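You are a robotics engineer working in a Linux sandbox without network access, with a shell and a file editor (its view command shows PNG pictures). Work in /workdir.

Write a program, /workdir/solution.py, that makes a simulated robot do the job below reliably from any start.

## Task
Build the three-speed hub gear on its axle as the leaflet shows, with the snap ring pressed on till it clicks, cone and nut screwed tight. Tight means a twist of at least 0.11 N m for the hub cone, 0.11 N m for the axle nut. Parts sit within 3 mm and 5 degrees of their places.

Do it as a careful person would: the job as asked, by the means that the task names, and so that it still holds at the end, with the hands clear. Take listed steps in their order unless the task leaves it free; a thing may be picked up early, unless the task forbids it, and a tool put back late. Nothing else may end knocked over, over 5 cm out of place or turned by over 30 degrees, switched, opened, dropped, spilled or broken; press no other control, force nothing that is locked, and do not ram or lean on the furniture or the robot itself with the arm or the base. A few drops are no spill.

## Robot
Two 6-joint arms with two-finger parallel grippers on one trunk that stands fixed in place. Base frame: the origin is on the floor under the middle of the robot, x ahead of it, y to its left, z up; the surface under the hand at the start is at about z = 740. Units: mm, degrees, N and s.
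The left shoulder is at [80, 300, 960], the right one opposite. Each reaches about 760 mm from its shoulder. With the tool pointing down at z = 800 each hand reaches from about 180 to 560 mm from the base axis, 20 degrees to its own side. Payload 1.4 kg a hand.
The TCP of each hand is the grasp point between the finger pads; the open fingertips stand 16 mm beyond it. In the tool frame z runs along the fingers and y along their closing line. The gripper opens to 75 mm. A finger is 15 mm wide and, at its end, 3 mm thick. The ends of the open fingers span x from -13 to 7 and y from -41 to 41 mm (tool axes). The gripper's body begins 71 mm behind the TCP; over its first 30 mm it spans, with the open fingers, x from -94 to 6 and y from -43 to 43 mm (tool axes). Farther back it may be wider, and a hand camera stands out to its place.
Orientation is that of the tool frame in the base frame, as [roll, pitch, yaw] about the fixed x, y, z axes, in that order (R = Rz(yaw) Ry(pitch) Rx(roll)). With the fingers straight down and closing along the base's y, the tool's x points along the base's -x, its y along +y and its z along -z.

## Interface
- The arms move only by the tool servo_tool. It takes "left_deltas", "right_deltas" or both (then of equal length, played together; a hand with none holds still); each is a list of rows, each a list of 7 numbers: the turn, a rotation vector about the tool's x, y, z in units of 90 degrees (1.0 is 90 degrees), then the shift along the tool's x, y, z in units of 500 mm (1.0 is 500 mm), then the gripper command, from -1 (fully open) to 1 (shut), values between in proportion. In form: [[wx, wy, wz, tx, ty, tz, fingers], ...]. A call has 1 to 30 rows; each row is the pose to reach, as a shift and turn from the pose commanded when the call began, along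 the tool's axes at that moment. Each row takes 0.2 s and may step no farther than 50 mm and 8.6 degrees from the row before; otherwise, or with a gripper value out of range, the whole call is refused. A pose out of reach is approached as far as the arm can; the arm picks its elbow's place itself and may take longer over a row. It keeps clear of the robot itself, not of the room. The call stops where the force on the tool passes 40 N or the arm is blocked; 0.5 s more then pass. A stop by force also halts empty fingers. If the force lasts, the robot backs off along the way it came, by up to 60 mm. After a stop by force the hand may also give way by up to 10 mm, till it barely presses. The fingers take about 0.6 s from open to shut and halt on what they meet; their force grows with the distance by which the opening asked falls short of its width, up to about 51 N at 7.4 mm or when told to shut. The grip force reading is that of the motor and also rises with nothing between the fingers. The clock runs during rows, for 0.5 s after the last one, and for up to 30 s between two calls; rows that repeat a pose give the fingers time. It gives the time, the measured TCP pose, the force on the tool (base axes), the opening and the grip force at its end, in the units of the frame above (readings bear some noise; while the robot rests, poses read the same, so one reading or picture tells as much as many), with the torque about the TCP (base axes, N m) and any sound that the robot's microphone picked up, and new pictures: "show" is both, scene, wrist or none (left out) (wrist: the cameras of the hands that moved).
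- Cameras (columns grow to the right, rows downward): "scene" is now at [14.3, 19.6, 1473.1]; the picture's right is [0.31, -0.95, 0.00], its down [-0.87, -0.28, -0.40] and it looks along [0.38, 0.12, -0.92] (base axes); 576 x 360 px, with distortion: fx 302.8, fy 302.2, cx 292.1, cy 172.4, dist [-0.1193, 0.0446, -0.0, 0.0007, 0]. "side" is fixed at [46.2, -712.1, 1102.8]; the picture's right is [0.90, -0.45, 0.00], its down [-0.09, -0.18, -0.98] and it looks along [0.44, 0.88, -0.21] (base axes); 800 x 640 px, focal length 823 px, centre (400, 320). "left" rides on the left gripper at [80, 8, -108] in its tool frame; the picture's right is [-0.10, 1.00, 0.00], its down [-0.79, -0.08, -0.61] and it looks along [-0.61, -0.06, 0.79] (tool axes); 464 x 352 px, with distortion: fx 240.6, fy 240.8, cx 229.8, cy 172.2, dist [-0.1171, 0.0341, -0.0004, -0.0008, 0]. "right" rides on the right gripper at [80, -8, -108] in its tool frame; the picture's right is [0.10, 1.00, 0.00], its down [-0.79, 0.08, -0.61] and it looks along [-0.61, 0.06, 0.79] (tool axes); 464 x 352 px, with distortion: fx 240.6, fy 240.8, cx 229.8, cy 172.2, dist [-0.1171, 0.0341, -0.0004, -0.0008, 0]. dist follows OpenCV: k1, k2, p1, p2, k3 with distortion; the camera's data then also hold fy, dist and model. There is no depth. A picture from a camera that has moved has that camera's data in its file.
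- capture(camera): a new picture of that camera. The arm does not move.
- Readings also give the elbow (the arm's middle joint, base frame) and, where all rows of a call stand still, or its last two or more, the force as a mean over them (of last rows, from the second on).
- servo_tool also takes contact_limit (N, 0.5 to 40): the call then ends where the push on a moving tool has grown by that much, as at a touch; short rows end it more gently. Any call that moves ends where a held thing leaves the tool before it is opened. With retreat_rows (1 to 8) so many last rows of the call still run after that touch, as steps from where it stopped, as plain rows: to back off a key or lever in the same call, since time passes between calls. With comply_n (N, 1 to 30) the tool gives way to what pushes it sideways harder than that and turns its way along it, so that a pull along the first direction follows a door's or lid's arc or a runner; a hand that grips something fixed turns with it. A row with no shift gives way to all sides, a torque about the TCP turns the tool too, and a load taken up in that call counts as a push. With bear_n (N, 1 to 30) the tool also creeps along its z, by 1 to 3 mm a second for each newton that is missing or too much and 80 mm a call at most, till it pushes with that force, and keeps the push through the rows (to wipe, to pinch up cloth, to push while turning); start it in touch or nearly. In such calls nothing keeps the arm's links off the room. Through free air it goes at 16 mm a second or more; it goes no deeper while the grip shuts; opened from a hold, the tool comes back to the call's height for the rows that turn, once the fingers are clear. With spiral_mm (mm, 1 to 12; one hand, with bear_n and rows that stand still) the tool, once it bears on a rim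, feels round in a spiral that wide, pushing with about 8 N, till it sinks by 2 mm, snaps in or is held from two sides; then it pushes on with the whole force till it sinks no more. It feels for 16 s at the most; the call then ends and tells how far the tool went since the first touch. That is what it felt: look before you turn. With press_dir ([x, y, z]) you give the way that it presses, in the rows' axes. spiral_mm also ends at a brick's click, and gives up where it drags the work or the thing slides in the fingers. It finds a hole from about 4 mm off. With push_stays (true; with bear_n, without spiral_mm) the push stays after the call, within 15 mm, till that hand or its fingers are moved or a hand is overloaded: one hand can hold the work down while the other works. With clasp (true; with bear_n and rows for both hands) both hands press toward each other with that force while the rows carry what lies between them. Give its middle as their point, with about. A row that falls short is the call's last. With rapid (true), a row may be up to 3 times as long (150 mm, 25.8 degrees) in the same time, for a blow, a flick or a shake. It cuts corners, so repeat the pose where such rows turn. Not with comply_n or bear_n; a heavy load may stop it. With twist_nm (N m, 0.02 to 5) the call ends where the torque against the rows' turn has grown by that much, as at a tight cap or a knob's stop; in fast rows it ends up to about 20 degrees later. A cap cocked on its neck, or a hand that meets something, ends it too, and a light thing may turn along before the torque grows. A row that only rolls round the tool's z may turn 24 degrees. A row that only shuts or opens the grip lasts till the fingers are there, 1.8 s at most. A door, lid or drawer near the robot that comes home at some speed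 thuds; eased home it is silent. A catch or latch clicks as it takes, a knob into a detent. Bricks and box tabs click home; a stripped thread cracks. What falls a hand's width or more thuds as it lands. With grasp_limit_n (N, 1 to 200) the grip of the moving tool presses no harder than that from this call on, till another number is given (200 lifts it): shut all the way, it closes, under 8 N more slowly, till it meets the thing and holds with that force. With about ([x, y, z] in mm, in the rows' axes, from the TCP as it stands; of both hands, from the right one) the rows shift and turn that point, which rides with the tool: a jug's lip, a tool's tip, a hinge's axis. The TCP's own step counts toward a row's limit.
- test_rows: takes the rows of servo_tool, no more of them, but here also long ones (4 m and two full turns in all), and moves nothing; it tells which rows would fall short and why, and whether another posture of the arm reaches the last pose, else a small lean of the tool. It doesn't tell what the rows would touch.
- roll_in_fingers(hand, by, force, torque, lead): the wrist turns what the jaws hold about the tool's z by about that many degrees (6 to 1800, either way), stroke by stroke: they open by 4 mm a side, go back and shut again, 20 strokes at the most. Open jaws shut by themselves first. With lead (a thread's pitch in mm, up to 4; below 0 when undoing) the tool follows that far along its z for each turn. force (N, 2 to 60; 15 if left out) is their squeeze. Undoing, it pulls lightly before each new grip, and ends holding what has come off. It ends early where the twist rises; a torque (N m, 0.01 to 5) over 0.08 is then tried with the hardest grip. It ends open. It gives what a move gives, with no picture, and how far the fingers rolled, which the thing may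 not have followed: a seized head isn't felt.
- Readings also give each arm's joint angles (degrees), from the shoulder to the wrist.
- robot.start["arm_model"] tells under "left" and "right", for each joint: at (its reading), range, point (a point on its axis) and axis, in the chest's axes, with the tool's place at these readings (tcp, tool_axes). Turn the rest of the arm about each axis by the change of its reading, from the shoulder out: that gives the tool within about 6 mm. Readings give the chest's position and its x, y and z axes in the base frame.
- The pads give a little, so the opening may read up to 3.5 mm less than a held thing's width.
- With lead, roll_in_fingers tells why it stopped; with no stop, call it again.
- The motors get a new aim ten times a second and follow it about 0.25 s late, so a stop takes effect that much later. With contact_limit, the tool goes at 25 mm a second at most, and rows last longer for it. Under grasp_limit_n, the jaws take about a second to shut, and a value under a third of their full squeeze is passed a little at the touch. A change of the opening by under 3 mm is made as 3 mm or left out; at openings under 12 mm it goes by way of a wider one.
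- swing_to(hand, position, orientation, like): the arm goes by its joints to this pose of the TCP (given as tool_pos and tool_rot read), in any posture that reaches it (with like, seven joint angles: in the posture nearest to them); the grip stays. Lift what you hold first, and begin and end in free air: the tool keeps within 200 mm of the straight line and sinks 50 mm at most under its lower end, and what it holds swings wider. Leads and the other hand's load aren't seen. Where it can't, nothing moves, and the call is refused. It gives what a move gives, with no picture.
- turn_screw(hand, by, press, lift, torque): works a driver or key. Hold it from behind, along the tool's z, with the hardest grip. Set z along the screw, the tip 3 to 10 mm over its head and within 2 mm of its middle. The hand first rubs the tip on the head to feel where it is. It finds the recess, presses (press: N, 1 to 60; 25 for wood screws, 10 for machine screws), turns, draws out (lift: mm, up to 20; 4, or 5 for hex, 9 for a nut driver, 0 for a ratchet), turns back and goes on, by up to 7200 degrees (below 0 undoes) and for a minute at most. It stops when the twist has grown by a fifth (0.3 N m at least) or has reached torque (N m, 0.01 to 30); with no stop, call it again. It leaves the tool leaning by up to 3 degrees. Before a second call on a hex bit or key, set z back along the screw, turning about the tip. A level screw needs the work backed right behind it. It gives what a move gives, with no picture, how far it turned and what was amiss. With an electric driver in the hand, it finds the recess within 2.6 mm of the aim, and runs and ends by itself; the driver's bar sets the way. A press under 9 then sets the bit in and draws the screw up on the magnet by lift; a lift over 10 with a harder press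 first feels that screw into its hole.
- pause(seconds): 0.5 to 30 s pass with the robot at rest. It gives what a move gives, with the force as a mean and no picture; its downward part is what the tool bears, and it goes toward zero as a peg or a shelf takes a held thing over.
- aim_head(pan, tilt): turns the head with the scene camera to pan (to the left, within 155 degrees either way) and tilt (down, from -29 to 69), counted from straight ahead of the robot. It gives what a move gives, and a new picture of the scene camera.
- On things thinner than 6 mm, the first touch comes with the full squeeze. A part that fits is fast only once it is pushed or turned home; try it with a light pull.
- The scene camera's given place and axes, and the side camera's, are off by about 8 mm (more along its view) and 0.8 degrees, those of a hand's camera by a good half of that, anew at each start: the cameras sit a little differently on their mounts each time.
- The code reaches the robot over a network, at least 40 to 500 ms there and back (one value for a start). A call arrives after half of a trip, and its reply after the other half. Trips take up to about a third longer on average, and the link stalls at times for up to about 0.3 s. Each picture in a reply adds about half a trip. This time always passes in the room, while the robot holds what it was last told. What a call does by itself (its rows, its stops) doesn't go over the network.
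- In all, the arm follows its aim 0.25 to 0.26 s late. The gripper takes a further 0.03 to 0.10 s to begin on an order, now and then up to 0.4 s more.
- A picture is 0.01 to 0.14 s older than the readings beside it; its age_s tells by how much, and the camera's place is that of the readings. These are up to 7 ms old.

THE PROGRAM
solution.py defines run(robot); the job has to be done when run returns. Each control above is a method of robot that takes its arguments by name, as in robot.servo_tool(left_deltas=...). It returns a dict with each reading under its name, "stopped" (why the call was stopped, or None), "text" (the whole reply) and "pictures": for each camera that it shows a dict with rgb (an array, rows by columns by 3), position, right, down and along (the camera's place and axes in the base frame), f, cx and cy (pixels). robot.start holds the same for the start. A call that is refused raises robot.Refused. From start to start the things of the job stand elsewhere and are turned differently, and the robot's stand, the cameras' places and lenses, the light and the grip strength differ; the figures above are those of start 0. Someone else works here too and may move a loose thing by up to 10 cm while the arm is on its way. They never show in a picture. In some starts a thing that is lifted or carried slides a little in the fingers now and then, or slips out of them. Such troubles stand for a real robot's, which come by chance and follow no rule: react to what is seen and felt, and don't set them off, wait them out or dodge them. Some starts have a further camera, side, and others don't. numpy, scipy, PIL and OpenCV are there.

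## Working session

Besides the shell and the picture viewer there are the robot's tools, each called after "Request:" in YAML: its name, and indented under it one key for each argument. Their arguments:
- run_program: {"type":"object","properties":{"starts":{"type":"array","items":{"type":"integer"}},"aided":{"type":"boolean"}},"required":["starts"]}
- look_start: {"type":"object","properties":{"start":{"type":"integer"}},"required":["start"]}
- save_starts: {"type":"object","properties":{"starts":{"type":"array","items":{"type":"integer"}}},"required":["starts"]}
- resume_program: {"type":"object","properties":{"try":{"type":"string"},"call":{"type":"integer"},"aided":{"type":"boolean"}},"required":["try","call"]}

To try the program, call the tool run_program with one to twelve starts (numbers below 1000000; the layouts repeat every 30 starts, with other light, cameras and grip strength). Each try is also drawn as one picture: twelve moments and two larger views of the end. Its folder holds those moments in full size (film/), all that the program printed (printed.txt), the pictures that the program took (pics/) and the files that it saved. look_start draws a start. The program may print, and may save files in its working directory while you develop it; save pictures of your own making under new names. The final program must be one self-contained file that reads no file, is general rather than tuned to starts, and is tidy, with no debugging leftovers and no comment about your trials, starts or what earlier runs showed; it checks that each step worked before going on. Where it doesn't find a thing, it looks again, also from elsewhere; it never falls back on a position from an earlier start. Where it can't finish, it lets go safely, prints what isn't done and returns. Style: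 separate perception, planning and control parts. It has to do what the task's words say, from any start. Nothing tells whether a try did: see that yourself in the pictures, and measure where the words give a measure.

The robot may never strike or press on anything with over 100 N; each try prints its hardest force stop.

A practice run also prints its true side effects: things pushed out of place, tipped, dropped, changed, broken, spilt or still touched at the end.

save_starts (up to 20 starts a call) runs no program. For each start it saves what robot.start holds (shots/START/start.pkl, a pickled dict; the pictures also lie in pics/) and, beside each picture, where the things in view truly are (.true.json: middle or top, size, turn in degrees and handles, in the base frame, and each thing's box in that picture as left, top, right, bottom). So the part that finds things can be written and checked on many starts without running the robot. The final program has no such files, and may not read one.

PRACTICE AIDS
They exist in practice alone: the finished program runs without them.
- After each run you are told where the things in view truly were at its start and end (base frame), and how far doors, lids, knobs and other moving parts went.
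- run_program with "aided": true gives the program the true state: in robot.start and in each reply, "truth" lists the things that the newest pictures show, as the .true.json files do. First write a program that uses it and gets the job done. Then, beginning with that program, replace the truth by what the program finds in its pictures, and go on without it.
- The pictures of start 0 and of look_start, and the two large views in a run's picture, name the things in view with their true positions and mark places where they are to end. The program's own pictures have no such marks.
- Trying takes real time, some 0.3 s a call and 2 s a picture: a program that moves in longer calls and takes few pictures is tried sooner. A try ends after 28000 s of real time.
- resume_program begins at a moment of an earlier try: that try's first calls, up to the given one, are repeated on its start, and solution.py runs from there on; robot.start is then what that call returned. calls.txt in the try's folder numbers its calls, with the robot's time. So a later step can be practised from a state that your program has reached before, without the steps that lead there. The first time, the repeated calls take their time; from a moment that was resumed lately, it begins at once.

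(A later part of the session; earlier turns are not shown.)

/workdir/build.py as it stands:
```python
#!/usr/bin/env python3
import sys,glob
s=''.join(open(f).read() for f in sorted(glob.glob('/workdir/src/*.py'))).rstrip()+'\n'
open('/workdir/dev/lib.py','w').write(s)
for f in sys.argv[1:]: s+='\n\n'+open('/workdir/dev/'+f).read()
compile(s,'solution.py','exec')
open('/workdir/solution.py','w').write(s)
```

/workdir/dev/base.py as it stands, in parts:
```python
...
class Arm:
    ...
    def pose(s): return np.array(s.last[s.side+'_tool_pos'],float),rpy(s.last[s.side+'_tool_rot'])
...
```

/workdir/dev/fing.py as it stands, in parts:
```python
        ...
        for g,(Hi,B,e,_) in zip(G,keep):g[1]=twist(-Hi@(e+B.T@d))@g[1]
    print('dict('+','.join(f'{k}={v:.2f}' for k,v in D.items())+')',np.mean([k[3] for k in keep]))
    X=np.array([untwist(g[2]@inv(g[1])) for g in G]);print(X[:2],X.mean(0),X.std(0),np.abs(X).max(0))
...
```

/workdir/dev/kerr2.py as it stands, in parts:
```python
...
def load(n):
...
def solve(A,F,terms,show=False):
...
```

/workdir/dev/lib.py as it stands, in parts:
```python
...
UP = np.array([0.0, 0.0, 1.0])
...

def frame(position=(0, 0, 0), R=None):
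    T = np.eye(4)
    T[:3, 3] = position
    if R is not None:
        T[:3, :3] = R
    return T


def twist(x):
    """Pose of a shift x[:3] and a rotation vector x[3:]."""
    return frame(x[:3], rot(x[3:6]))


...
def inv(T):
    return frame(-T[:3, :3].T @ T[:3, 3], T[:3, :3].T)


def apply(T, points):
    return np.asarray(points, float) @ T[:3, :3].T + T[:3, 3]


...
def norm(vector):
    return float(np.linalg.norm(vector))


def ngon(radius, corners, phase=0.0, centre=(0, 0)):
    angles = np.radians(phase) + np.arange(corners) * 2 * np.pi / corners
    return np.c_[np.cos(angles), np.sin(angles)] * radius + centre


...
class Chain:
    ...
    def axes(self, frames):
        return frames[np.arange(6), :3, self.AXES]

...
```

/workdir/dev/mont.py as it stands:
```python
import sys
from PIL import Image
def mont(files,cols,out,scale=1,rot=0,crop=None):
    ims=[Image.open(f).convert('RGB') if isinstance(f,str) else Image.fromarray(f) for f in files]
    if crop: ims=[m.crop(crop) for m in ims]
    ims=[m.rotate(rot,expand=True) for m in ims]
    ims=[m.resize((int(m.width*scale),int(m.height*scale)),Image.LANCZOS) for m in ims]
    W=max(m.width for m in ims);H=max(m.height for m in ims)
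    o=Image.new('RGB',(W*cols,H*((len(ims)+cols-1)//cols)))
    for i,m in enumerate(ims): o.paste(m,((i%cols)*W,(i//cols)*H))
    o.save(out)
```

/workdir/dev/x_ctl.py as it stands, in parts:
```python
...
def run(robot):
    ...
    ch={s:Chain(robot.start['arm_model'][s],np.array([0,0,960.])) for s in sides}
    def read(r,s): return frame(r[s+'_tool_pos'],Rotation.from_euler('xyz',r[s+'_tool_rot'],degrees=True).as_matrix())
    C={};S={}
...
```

View /workdir/pics/a.png

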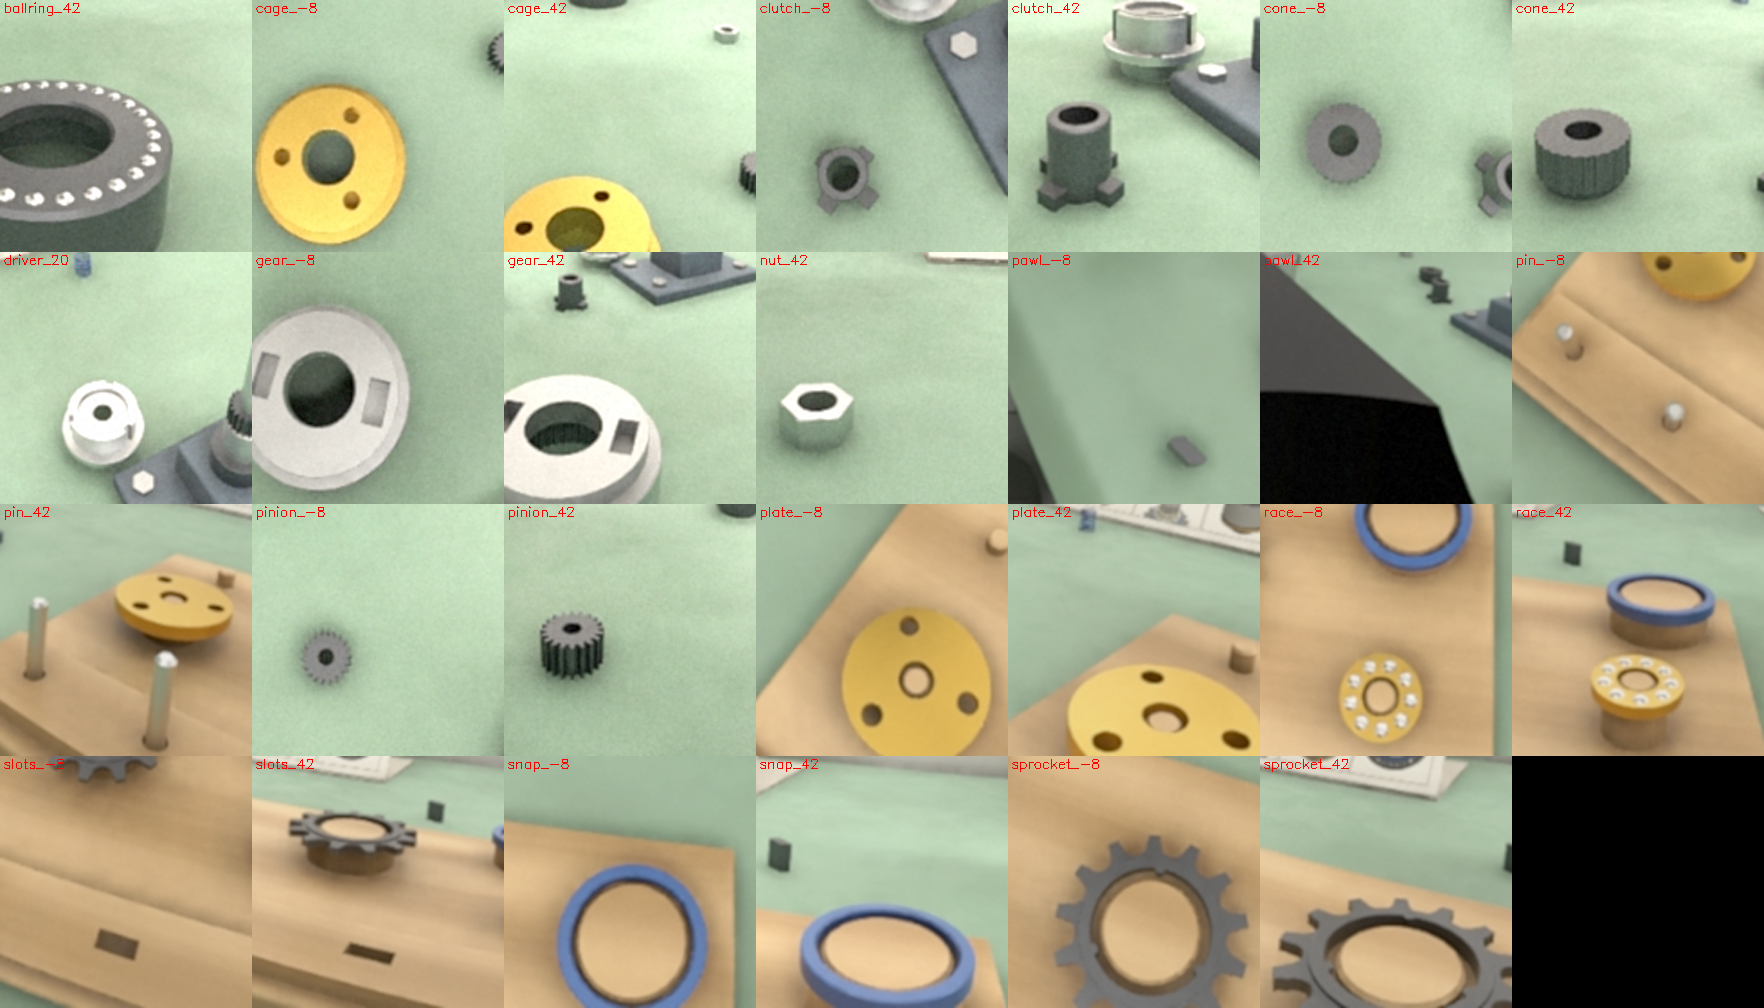

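```bash
cd /workdir; ls -la pics runs/004_start4 runs/003_start0 runs/006_start22 | head -60; ls runs/004_start4/pics runs/003_start0/pics | grep png | tr '\n' ' '
```

```text
pics:
total 8016
drwxr-xr-x 2 agent agent    4096 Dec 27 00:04 .
drwxr-xr-x 8 agent agent    4096 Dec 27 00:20 ..
-rw-r--r-- 1 agent agent 1682255 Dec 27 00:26 a.png
-rw-r--r-- 1 agent agent 3396072 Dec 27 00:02 m_scene.png
-rw-r--r-- 1 agent agent 3113073 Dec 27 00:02 m_side.png

runs/003_start0:
total 1128
drwxr-xr-x  4 agent agent    4096 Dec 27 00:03 .
drwxr-xr-x 12 agent agent    4096 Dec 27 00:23 ..
-rw-r--r--  1 agent agent     277 Jan  1  1970 calls.txt
drwxr-xr-x  2 agent agent    4096 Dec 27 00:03 film
-rw-r--r--  1 agent agent 1126047 Jan  1  1970 film.png
drwxr-xr-x  2 agent agent    4096 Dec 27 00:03 pics
-rw-r--r--  1 agent agent    2893 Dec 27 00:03 printed.txt
-rw-r--r--  1 agent agent    2594 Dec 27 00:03 solution.py

runs/004_start4:
total 1204
drwxr-xr-x  4 agent agent    4096 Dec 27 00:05 .
drwxr-xr-x 12 agent agent    4096 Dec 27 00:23 ..
-rw-r--r--  1 agent agent     365 Jan  1  1970 calls.txt
drwxr-xr-x  2 agent agent    4096 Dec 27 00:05 film
-rw-r--r--  1 agent agent 1202788 Jan  1  1970 film.png
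drwxr-xr-x  2 agent agent    4096 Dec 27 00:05 pics
-rw-r--r--  1 agent agent    1305 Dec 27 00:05 printed.txt
-rw-r--r--  1 agent agent     735 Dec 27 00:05 solution.py

runs/006_start22:
total 1264
drwxr-xr-x  4 agent agent    4096 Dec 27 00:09 .
drwxr-xr-x 12 agent agent    4096 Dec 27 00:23 ..
-rw-r--r--  1 agent agent     323 Jan  1  1970 calls.txt
drwxr-xr-x  2 agent agent    4096 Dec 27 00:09 film
-rw-r--r--  1 agent agent 1263245 Jan  1  1970 film.png
drwxr-xr-x  2 agent agent    4096 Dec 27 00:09 pics
-rw-r--r--  1 agent agent     486 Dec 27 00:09 printed.txt
-rw-r--r--  1 agent agent    1437 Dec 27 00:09 solution.py
000_left.png 000_right.png 000_scene.png 000_side.png 003_left.png 004_left.png 006_left.png 007_left.png 008_left.png 009_left.png 011_left.png 012_left.png 013_left.png 014_left.png 016_left.png 017_left.png 000_left.png 000_right.png 000_scene.png 000_side.png 002_left.png 003_left.png 005_left.png 006_left.png 007_left.png 009_left.png 014_right.png 016_right.png 017_right.png 018_right.png 020_right.png 021_right.png 
```

```bash
cd /workdir/dev; python3 - <<'E'
import glob
from mont import mont
mont(sorted(glob.glob('../runs/004_start4/pics/0*_left.png'))[1:],4,'../pics/a.png',.5,180)
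E
```

```text
(no output)
```

View /workdir/pics/a.png

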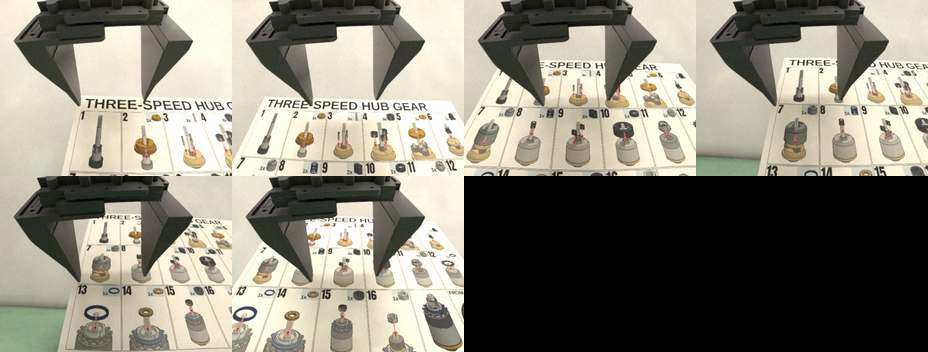

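```bash
cd /workdir/dev; python3 - <<'E'
import glob
from mont import mont
F=sorted(glob.glob('../runs/004_start4/pics/0*_left.png'))[1:];print(F)
F+=[f for f in sorted(glob.glob('../runs/003_start0/pics/0*_*t.png')) if '000_' not in f]
mont(F[1:7:1]+F[-6:],3,'../pics/a.png',1.4,180,(0,0,464,190))
E
```

```text
['../runs/004_start4/pics/002_left.png', '../runs/004_start4/pics/003_left.png', '../runs/004_start4/pics/005_left.png', '../runs/004_start4/pics/006_left.png', '../runs/004_start4/pics/007_left.png', '../runs/004_start4/pics/009_left.png']
```

View /workdir/pics/a.png

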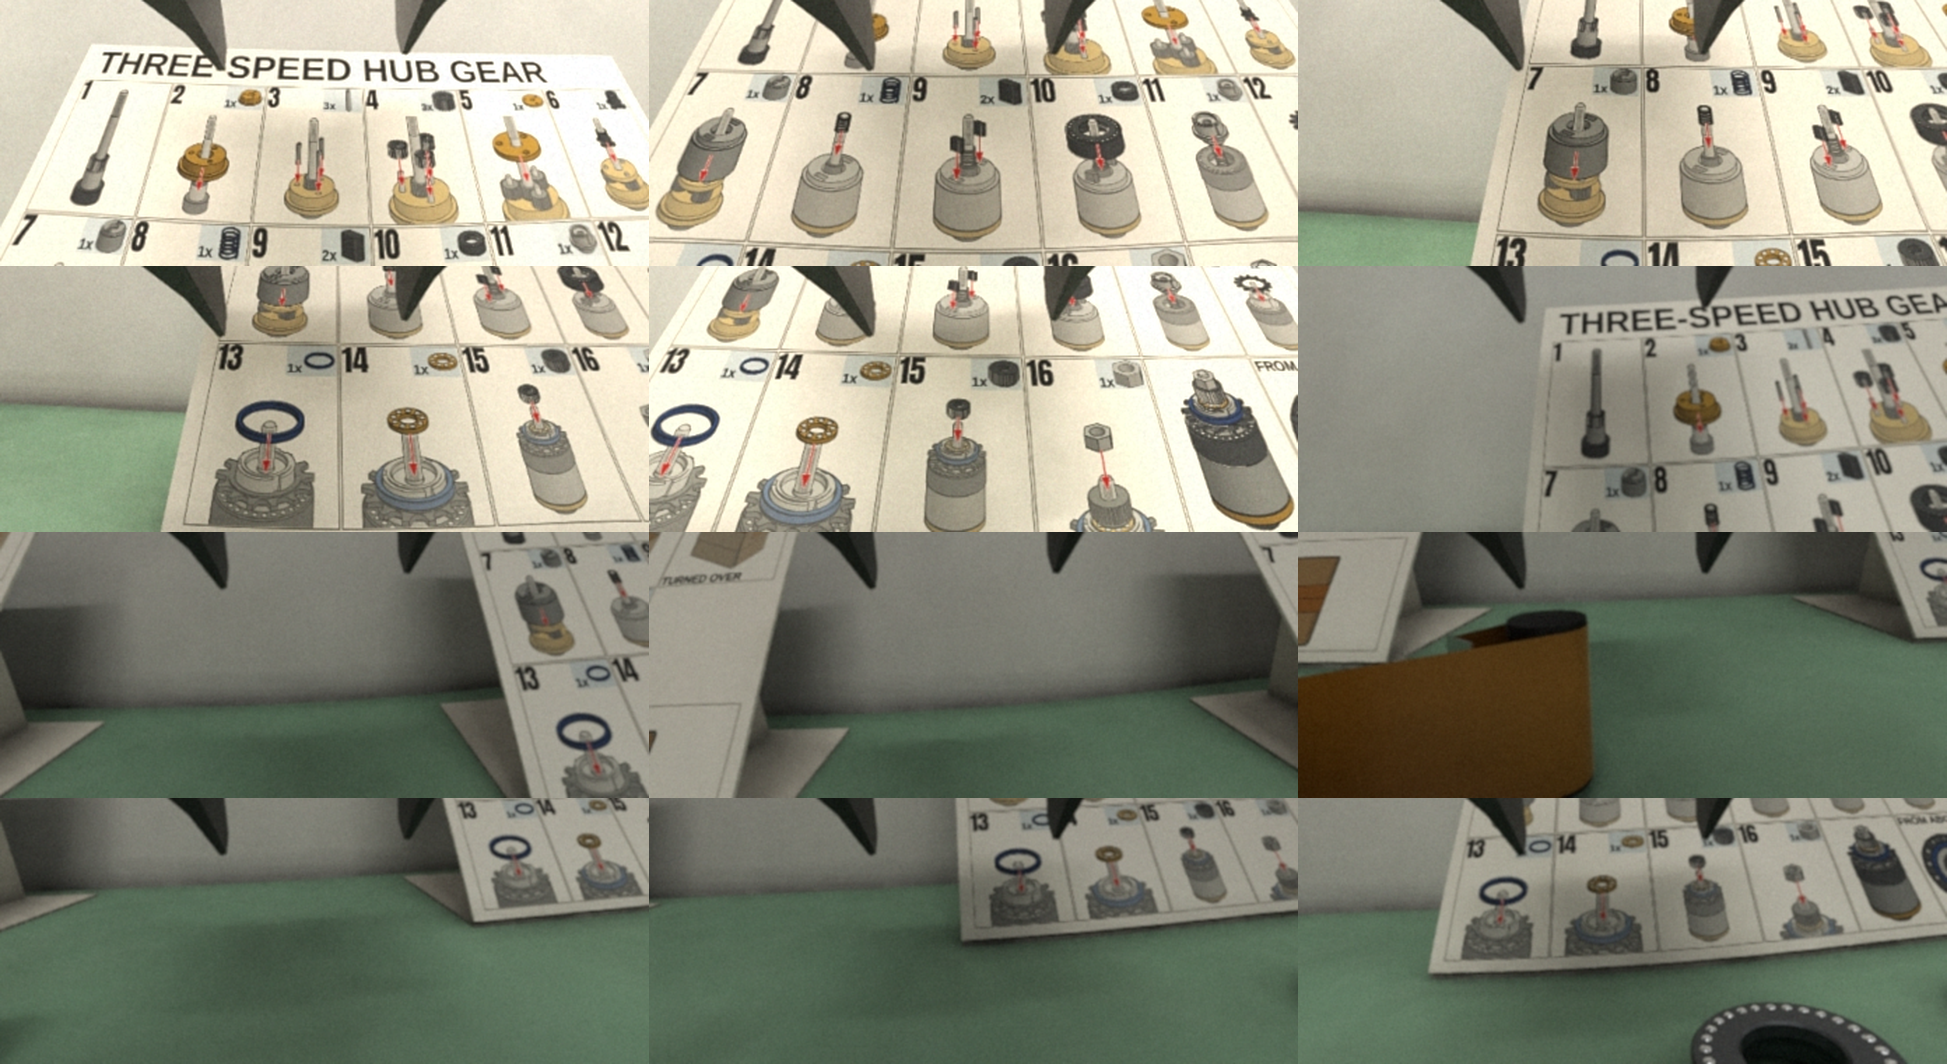

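```bash
cd /workdir
cat > src/30_shapes.py <<'E'
# ---------------------------------------------------------------------------
# Models of the things, in their own frames (z up, origin under the middle)
# ---------------------------------------------------------------------------

class Shape:
    """Upright cylinders and convex solids, with sample points on the edges that a camera can see."""

    def __init__(self, spacing=1.5):
        self.spacing = spacing
        self.points = np.zeros((0, 3))
        self.tangents = np.zeros((0, 3))
        self.cylinders = []
        self.solids = []

    def _samples(self, length, least):
        return max(least, round(length / self.spacing))

    def _edge(self, points, tangents):
        self.points = np.r_[self.points, points]
        self.tangents = np.r_[self.tangents, tangents]
        return self

    def line(self, start, end):
        span = np.subtract(end, start)
        n = self._samples(norm(span), 1)
        return self._edge(start + np.outer((np.arange(n) + 0.5) / n, span), np.tile(span / norm(span), (n, 1)))

    def circle(self, radius, z, centre=(0, 0)):
        unit = ngon(1, self._samples(2 * np.pi * radius, 10))
        return self._edge(np.c_[unit * radius + centre, 0 * unit[:, 0] + z], np.c_[-unit[:, 1], unit[:, 0], 0 * unit[:, 0]])

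    def outline(self, corners, z):
        for start, end in zip(corners, np.roll(corners, -1, 0)):
            self.line(np.r_[start, z], np.r_[end, z])
        return self

    def cylinder(self, radius, low, high, centre=(0, 0), rims=(True, True), flanks=True):
        self.cylinders.append((*centre, radius, low, high, self._samples(high - low, 2) if flanks else 0))
        for z, seen in zip((low, high), rims):
            if seen:
                self.circle(radius, z, centre)
        return self

    def solid(self, corners):
        """A convex body that hides things but has no edges of its own."""
        corners = np.asarray(corners, float)
        self.solids.append((np.unique(ConvexHull(corners).equations.round(4), axis=0), corners))
        return self

    def prism(self, corners, low, high):
        self.solid([(*corner, z) for corner in corners for z in (low, high)])
        for corner in corners:
            self.line(np.r_[corner, low], np.r_[corner, high])
        return self.outline(corners, low).outline(corners, high)

    def edges(self, eye):
        """Points and tangents of all edges, with the cylinders' flanks as seen from eye."""
        points, tangents = [self.points], [self.tangents]
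        for x, y, radius, low, high, n in self.cylinders:
            toward = math.atan2(eye[1] - y, eye[0] - x)
            spread = math.acos(min(1, radius / max(1e-6, math.hypot(eye[0] - x, eye[1] - y))))
            for angle in (toward + spread, toward - spread):
                foot = (x + radius * math.cos(angle), y + radius * math.sin(angle), low)
                points.append(foot + np.outer((np.arange(n) + 0.5) / max(n, 1), UP * (high - low)))
                tangents.append(np.tile(UP, (n, 1)))
        return np.concatenate(points), np.concatenate(tangents)

    def hides(self, points, eye, grow):
        """Which of the points the shape, grown by so much, hides from eye."""
        rays, hidden = eye - points, np.zeros(len(points), bool)
        with np.errstate(all="ignore"):
            a = (rays[:, :2] ** 2).sum(1)
            for x, y, radius, low, high, _ in self.cylinders:
                offsets = points[:, :2] - (x, y)
                b = (offsets * rays[:, :2]).sum(1)
                root = np.sqrt(b * b - a * ((offsets ** 2).sum(1) - (radius + grow) ** 2))
                under, over = (low - grow - points[:, 2]) / rays[:, 2], (high + grow - points[:, 2]) / rays[:, 2]
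                enter = np.maximum(np.maximum((-b - root) / a, np.minimum(under, over)), 0)
                hidden |= enter < np.minimum(np.minimum((-b + root) / a, np.maximum(under, over)), 1)
            for planes, _ in self.solids:
                slopes = rays @ planes[:, :3].T
                cuts = (grow - planes[:, 3] - points @ planes[:, :3].T) / slopes
                hidden |= np.where(slopes < 0, cuts, 0).max(1, initial=0) < np.where(slopes >= 0, cuts, 1).min(1, initial=1)
        return hidden

    def hulls(self):
        """The corners of each convex body."""
        rounds = [np.array([(*corner, z) for corner in ngon(radius, 24, 0, (x, y)) for z in (low, high)])
                  for x, y, radius, low, high, _ in self.cylinders]
        return rounds + [corners for _, corners in self.solids]


E
cat > src/40_vision.py <<'E'
# ---------------------------------------------------------------------------
# Perception: fitting models to pictures
# ---------------------------------------------------------------------------

class View:
    """A picture with its lens, the camera's pose and the robot's own parts that stand in it."""

    def __init__(self, picture, pose, blockers=()):
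        self.rgb = picture["rgb"]
        self.focal = np.array([picture["f"], picture.get("fy", picture["f"])])
        self.centre = np.array([picture["cx"], picture["cy"]])
        self.distortion = np.array(picture.get("dist", [0] * 5), float)
        self.pose = pose
        self.blockers = list(blockers)
        self.slack = 1.0

    @functools.cached_property
    def image(self):
        """The picture with its noise smoothed and its shadows lifted."""
        return cv2.GaussianBlur(255 * (self.rgb.astype(np.float32) / 255) ** 0.8, (0, 0), 0.6)

    def pixels(self, points):
        """Pixels of points given in the camera's frame."""
        depth = np.maximum(points[:, 2], 1)
        x, y = np.clip(points[:, 0] / depth, -3, 3), np.clip(points[:, 1] / depth, -3, 3)
        r2 = x * x + y * y
        k1, k2, p1, p2, k3 = self.distortion
        gain = 1 + r2 * (k1 + r2 * (k2 + r2 * k3))
        return np.c_[x * gain + 2 * p1 * x * y + p2 * (r2 + 2 * x * x),
                     y * gain + p1 * (r2 + 2 * y * y) + 2 * p2 * x * y] * self.focal + self.centre

    def project(self, points):
        return self.pixels(apply(inv(self.pose), np.reshape(points, (-1, 3))))

    def on_level(self, pixels, z):
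        """Where the rays through the pixels meet the level z."""
        lens = np.array([[self.focal[0], 0, self.centre[0]], [0, self.focal[1], self.centre[1]], [0, 0, 1]])
        flat = cv2.undistortPoints(np.reshape(pixels, (-1, 1, 2)).astype(float), lens, self.distortion)[:, 0]
        rays = np.c_[flat, np.ones(len(flat))] @ self.pose[:3, :3].T
        return self.pose[:3, 3] + rays * ((z - self.pose[2, 3]) / np.minimum(rays[:, 2:], -1e-3))

    def inside(self, pixels, border=3):
        return ((pixels > border) & (pixels < np.array(self.rgb.shape[1::-1]) - 1 - border)).all(-1)

    def edges(self, shape, pose, others=()):
        """The shape's visible edge samples: points, pixels, image normals and weights."""
        to_camera = inv(self.pose) @ pose
        eye = inv(to_camera)[:3, 3]
        points, tangents = shape.edges(eye)
        seen = apply(to_camera, points)
        pixels = self.pixels(seen)
        keep = self.inside(pixels) & (seen[:, 2] > 20) & ~shape.hides(points, eye, -0.2)
        for other, at in (*others, *self.blockers):
            into = inv(at)
            keep[keep] = ~other.hides(apply(into @ pose, points[keep]), apply(into, self.pose[:3, 3]), 0.4)
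        points, pixels = points[keep], pixels[keep]
        along = self.pixels(apply(to_camera, points + 0.5 * tangents[keep])) - pixels
        length = np.linalg.norm(along, axis=1) + 1e-9
        normals = np.c_[-along[:, 1], along[:, 0]] / length[:, None]
        return points, pixels, normals, np.minimum(1, length * shape.spacing)

    def seek(self, pixels, normals, reach):
        """Offset along each normal to the likeliest edge in the picture, and how distinct it is (0 to 1)."""
        steps = np.arange(-reach - 1.5, reach + 1.51, 0.5)
        lines = pixels[:, None] + steps[None, :, None] * normals[:, None]
        across = np.c_[normals[:, 1], -normals[:, 0]][:, None]
        profile = sum(sample(self.image, lines + side * across) for side in (-0.8, 0, 0.8)) / 3
        slope = cv2.blur(np.linalg.norm(profile[:, 2:] - profile[:, :-2], axis=2), (3, 1))
        left, middle, right, steps = slope[:, :-2], slope[:, 1:-1], slope[:, 2:], steps[2:-2]
        merit = np.sqrt(middle) * ((middle >= left) & (middle > right)) * np.exp(-(steps / reach) ** 2)
        best = np.arange(len(pixels)), merit.argmax(1)
        bend = np.minimum(left[best] - 2 * middle[best] + right[best], -1e-6)
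        offsets = steps[best[1]] + np.clip(0.25 * (left[best] - right[best]) / bend, -0.5, 0.5)
        return offsets, np.clip((middle[best] - 3) / 8, 0, 1) * (merit[best] > 0)

    def gradients(self, pose, points, normals):
        """How far edge samples move along their normals when the shape shifts and turns in its own frame."""
        to_camera = inv(self.pose) @ pose
        seen = apply(to_camera, points)
        pixels = self.pixels(seen)
        shift = np.array([((self.pixels(seen + 0.05 * axis) - pixels) * normals).sum(1) / 0.05
                          for axis in to_camera[:3, :3].T]).T
        return np.c_[shift, np.radians(np.cross(points, shift))]


def sample(image, pixels):
    pixels = pixels.astype(np.float32)
    return cv2.remap(image, pixels[..., 0], pixels[..., 1], cv2.INTER_LINEAR, borderMode=cv2.BORDER_REPLICATE)


Fit = collections.namedtuple("Fit", "pose score samples information")
EDGE_NOISE = 0.8


def spread(shift, turn, pose=None, about=(0, 0, 0)):
    """Covariance of a pose in its own frame, from deviations along and about the base frame's axes."""
    R = np.eye(3) if pose is None else pose[:3, :3].T
    mix = np.zeros((6, 6))
    mix[:3, :3] = mix[3:, 3:] = R
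    mix[:3, 3:] = np.radians(np.cross(about, R.T).T)
    return mix @ np.diag(np.r_[np.ones(3) * shift, np.ones(3) * turn] ** 2) @ mix.T


def fit(shape, pose, covariance, views, others=(), reaches=(4, 3, 2, 2)):
    """Moves a shape from a first guess till its edges lie on those in the pictures."""
    x, shifts = np.zeros(6), np.zeros(2 * len(views))
    prior = block_diag(np.linalg.inv(covariance), *[np.eye(2) / view.slack ** 2 for view in views])
    for reach in reaches:
        at, rows = pose @ twist(x), []
        for i, view in enumerate(views):
            points, pixels, normals, weights = view.edges(shape, at, others)
            if len(points):
                offsets, distinct = view.seek(pixels + shifts[2 * i:2 * i + 2], normals, reach)
                slide = np.zeros((len(points), len(shifts)))
                slide[:, 2 * i:2 * i + 2] = normals
                rows.append(np.c_[offsets, weights, distinct, view.gradients(at, points, normals), slide])
        if sum(map(len, rows)) < 6:
            return Fit(pose, 0.0, 0.0, np.zeros((6, 6)))
        rows = np.concatenate(rows)
        offsets, weights, distinct, J = rows[:, 0], rows[:, 1], rows[:, 2], rows[:, 3:]
        step = np.zeros(J.shape[1])
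        for scale in reach / np.array([1, 1.7, 2.4, 3]):
            w = weights * distinct / (1 + ((J @ step - offsets) / scale) ** 2) ** 2 / EDGE_NOISE ** 2
            information = J.T @ (J * w[:, None])
            step = np.linalg.solve(information + prior, J.T @ (w * offsets) - prior @ np.r_[x, shifts])
        x, shifts = x + step[:6], shifts + step[6:]
    agree = distinct * np.exp(-((J @ step - offsets) / 0.9) ** 2)
    return Fit(pose @ twist(x), float(agree @ weights / weights.sum()), float(weights.sum()), information[:6, :6])


def match(view, shape, pose, span, others=(), step=1.5):
    """The shift in the picture, of span pixels at most, that best lays the shape's edges on the picture's."""
    _, pixels, normals, weights = view.edges(shape, pose, others)
    if len(pixels) < 6:
        return np.zeros(2), 0.0
    few = slice(None, None, 1 + len(pixels) // 200)
    pixels, normals, weights = pixels[few], normals[few], weights[few]
    steps = np.arange(-math.ceil(span / step), math.ceil(span / step) + 1) * step
    shifts = np.stack(np.meshgrid(steps, steps), -1).reshape(-1, 1, 2)
    right, down = (sample(cv2.Sobel(view.image, -1, dx, 1 - dx) / 8, pixels + shifts) for dx in (1, 0))
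    across = np.linalg.norm(right * normals[:, :1] + down * normals[:, 1:], axis=2)
    along = np.linalg.norm(right * normals[:, 1:] - down * normals[:, :1], axis=2)
    merit = ((across - along) / (across + along + 6)) @ weights / weights.sum()
    return shifts[merit.argmax(), 0], float(merit.max())


def slid(view, pose, shift):
    """The pose moved along its level so that it appears shifted by so many pixels."""
    return frame(view.on_level(view.project(pose[:3, 3]) + shift, pose[2, 3])[0], pose[:3, :3])


E
cat > src/00_head.py <<'E'
"""Builds the three-speed hub gear on its axle."""

import collections
import functools
import itertools
import math

import cv2
import numpy as np
from scipy.linalg import block_diag
from scipy.spatial import ConvexHull
from scipy.spatial.transform import Rotation

E
cat > dev/dv.py <<'E'
from lib import *
import pickle,glob,sys,json
from mont import mont
np.set_printoptions(precision=2,suppress=True,linewidth=200)
def campose(p):
    u,_,v=np.linalg.svd(np.array([p['right'],p['down'],p['along']],float).T);return frame(p['position'],u@v)
def toolpose(r,s): return frame(r[s+'_tool_pos'],Rotation.from_euler('xyz',r[s+'_tool_rot'],degrees=True).as_matrix())
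def draw(view,items,scale=3,about=None,size=(300,300),flip=True,gamma=.75):
    m=cv2.resize((255*(view.rgb/255.)**gamma).astype(np.uint8),None,fx=scale,fy=scale,interpolation=cv2.INTER_CUBIC)
    C=[(255,0,0),(255,0,255),(0,0,255),(0,160,255)]
    for i,(s,T) in enumerate(items):
        uv=view.edges(s,T,[o for j,o in enumerate(items) if j!=i])[1]
        for u in uv:cv2.circle(m,tuple((((u+.5)*scale-.5)*16).astype(int)),10,C[i%4],-1,cv2.LINE_AA,4)
    if about is not None:m=cv2.getRectSubPix(m,size,tuple(np.clip(view.project(about)[0],0,[463,351])*scale))
    return m[::-1,::-1].copy() if flip else m
class Frozen:
    def __init__(s):s.c=[];s.i=None
    def __enter__(s):
        s.old=Shape._samples
        def f(sh,L,m):
            if s.i is None:s.c.append(s.old(sh,L,m));return s.c[-1]
            s.i+=1;return s.c[s.i-1]
        Shape._samples=f;return s
    def __exit__(s,*a):Shape._samples=s.old
def dimfit(build,D,obs,cov,fixed=(),iters=5,reach=2,dsig=1.5,quiet=False):
    """obs: list of [views,pose]"""
    D=dict(D);keys=[k for k in D if k not in fixed];obs=[list(o) for o in obs];ns=lambda d:type('d',(),d)
    for it in range(iters):
        with Frozen() as F:
            sh=build(ns(D));alt=[]
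            for k in keys:F.i=0;alt.append(build(ns({**D,k:D[k]+.02})))
        A=np.eye(len(keys))/dsig**2;b=np.zeros(len(keys));rs=[];sc=[]
        for o in obs:
            for v in o[0]:v.slack=.01
            f=fit(sh,o[1],cov,o[0],(),(reach+1,reach));T=o[1]=f.pose;sc.append(f.score);R=[]
            for v in o[0]:
                P,uv,n,w=v.edges(sh,T)
                if len(P)==0:continue
                off,g=v.seek(uv,n,reach);eye=(inv(T)@v.pose)[:3,3];allp=sh.edges(eye)[0]
                idx=[np.flatnonzero((allp==p).all(1))[0] for p in P]
                K=np.array([((v.project(apply(T,a.edges(eye)[0][idx]))-uv)*n).sum(1)/.02 for a in alt]).T
                R.append(np.c_[-off,w*g/(1+(off/(reach/2.5))**2)**2,v.gradients(T,P,n),K])
            if not R:continue
            R=np.concatenate(R);r,w,J,K=R[:,0],R[:,1],R[:,2:8],R[:,8:]
            Hi=np.linalg.inv(J.T@(J*w[:,None])+np.linalg.inv(cov));B=K.T@(J*w[:,None])
            A+=K.T@(K*w[:,None])-B@Hi@B.T;b+=K.T@(w*r)-B@Hi@(J.T@(w*r));rs.append(np.sqrt((w*r*r).sum()/(w.sum()+1e-9)))
        for k,x in zip(keys,-np.linalg.solve(A,b)):D[k]+=x
    if not quiet:print('rms',np.mean(rs).round(2),'score',np.mean(sc).round(2),'dict('+','.join(f'{k}={v:.2f}' for k,v in D.items())+')')
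    return D,obs,build(ns(D))
E
./build.py; cd dev; python3 - <<'E'
from dv import *
ims=[]
for n in (22,10):
    s,L=pickle.load(open(f'../runs/008_start{n}/log.pkl','rb'));print([(l['tag'],l['side'][0]) for l in L if l['tag']!='fix'])
    ims+=[l['r']['pictures'][l['side']]['rgb'] for l in L if l['tag']!='fix'][::2][:3]
mont(ims,3,'../pics/a.png',1.4,180,(0,0,464,280))
E
```

```text
[('tray', 'r'), ('tray', 'r'), ('tray', 'r'), ('tray', 'r'), ('tray', 'r'), ('tray', 'r'), ('tray', 'r'), ('tray', 'r'), ('tray', 'r'), ('tray', 'r')]
[('tray', 'r'), ('tray', 'r'), ('tray', 'r'), ('tray', 'r'), ('tray', 'r'), ('tray', 'r'), ('tray', 'r'), ('tray', 'r')]
```

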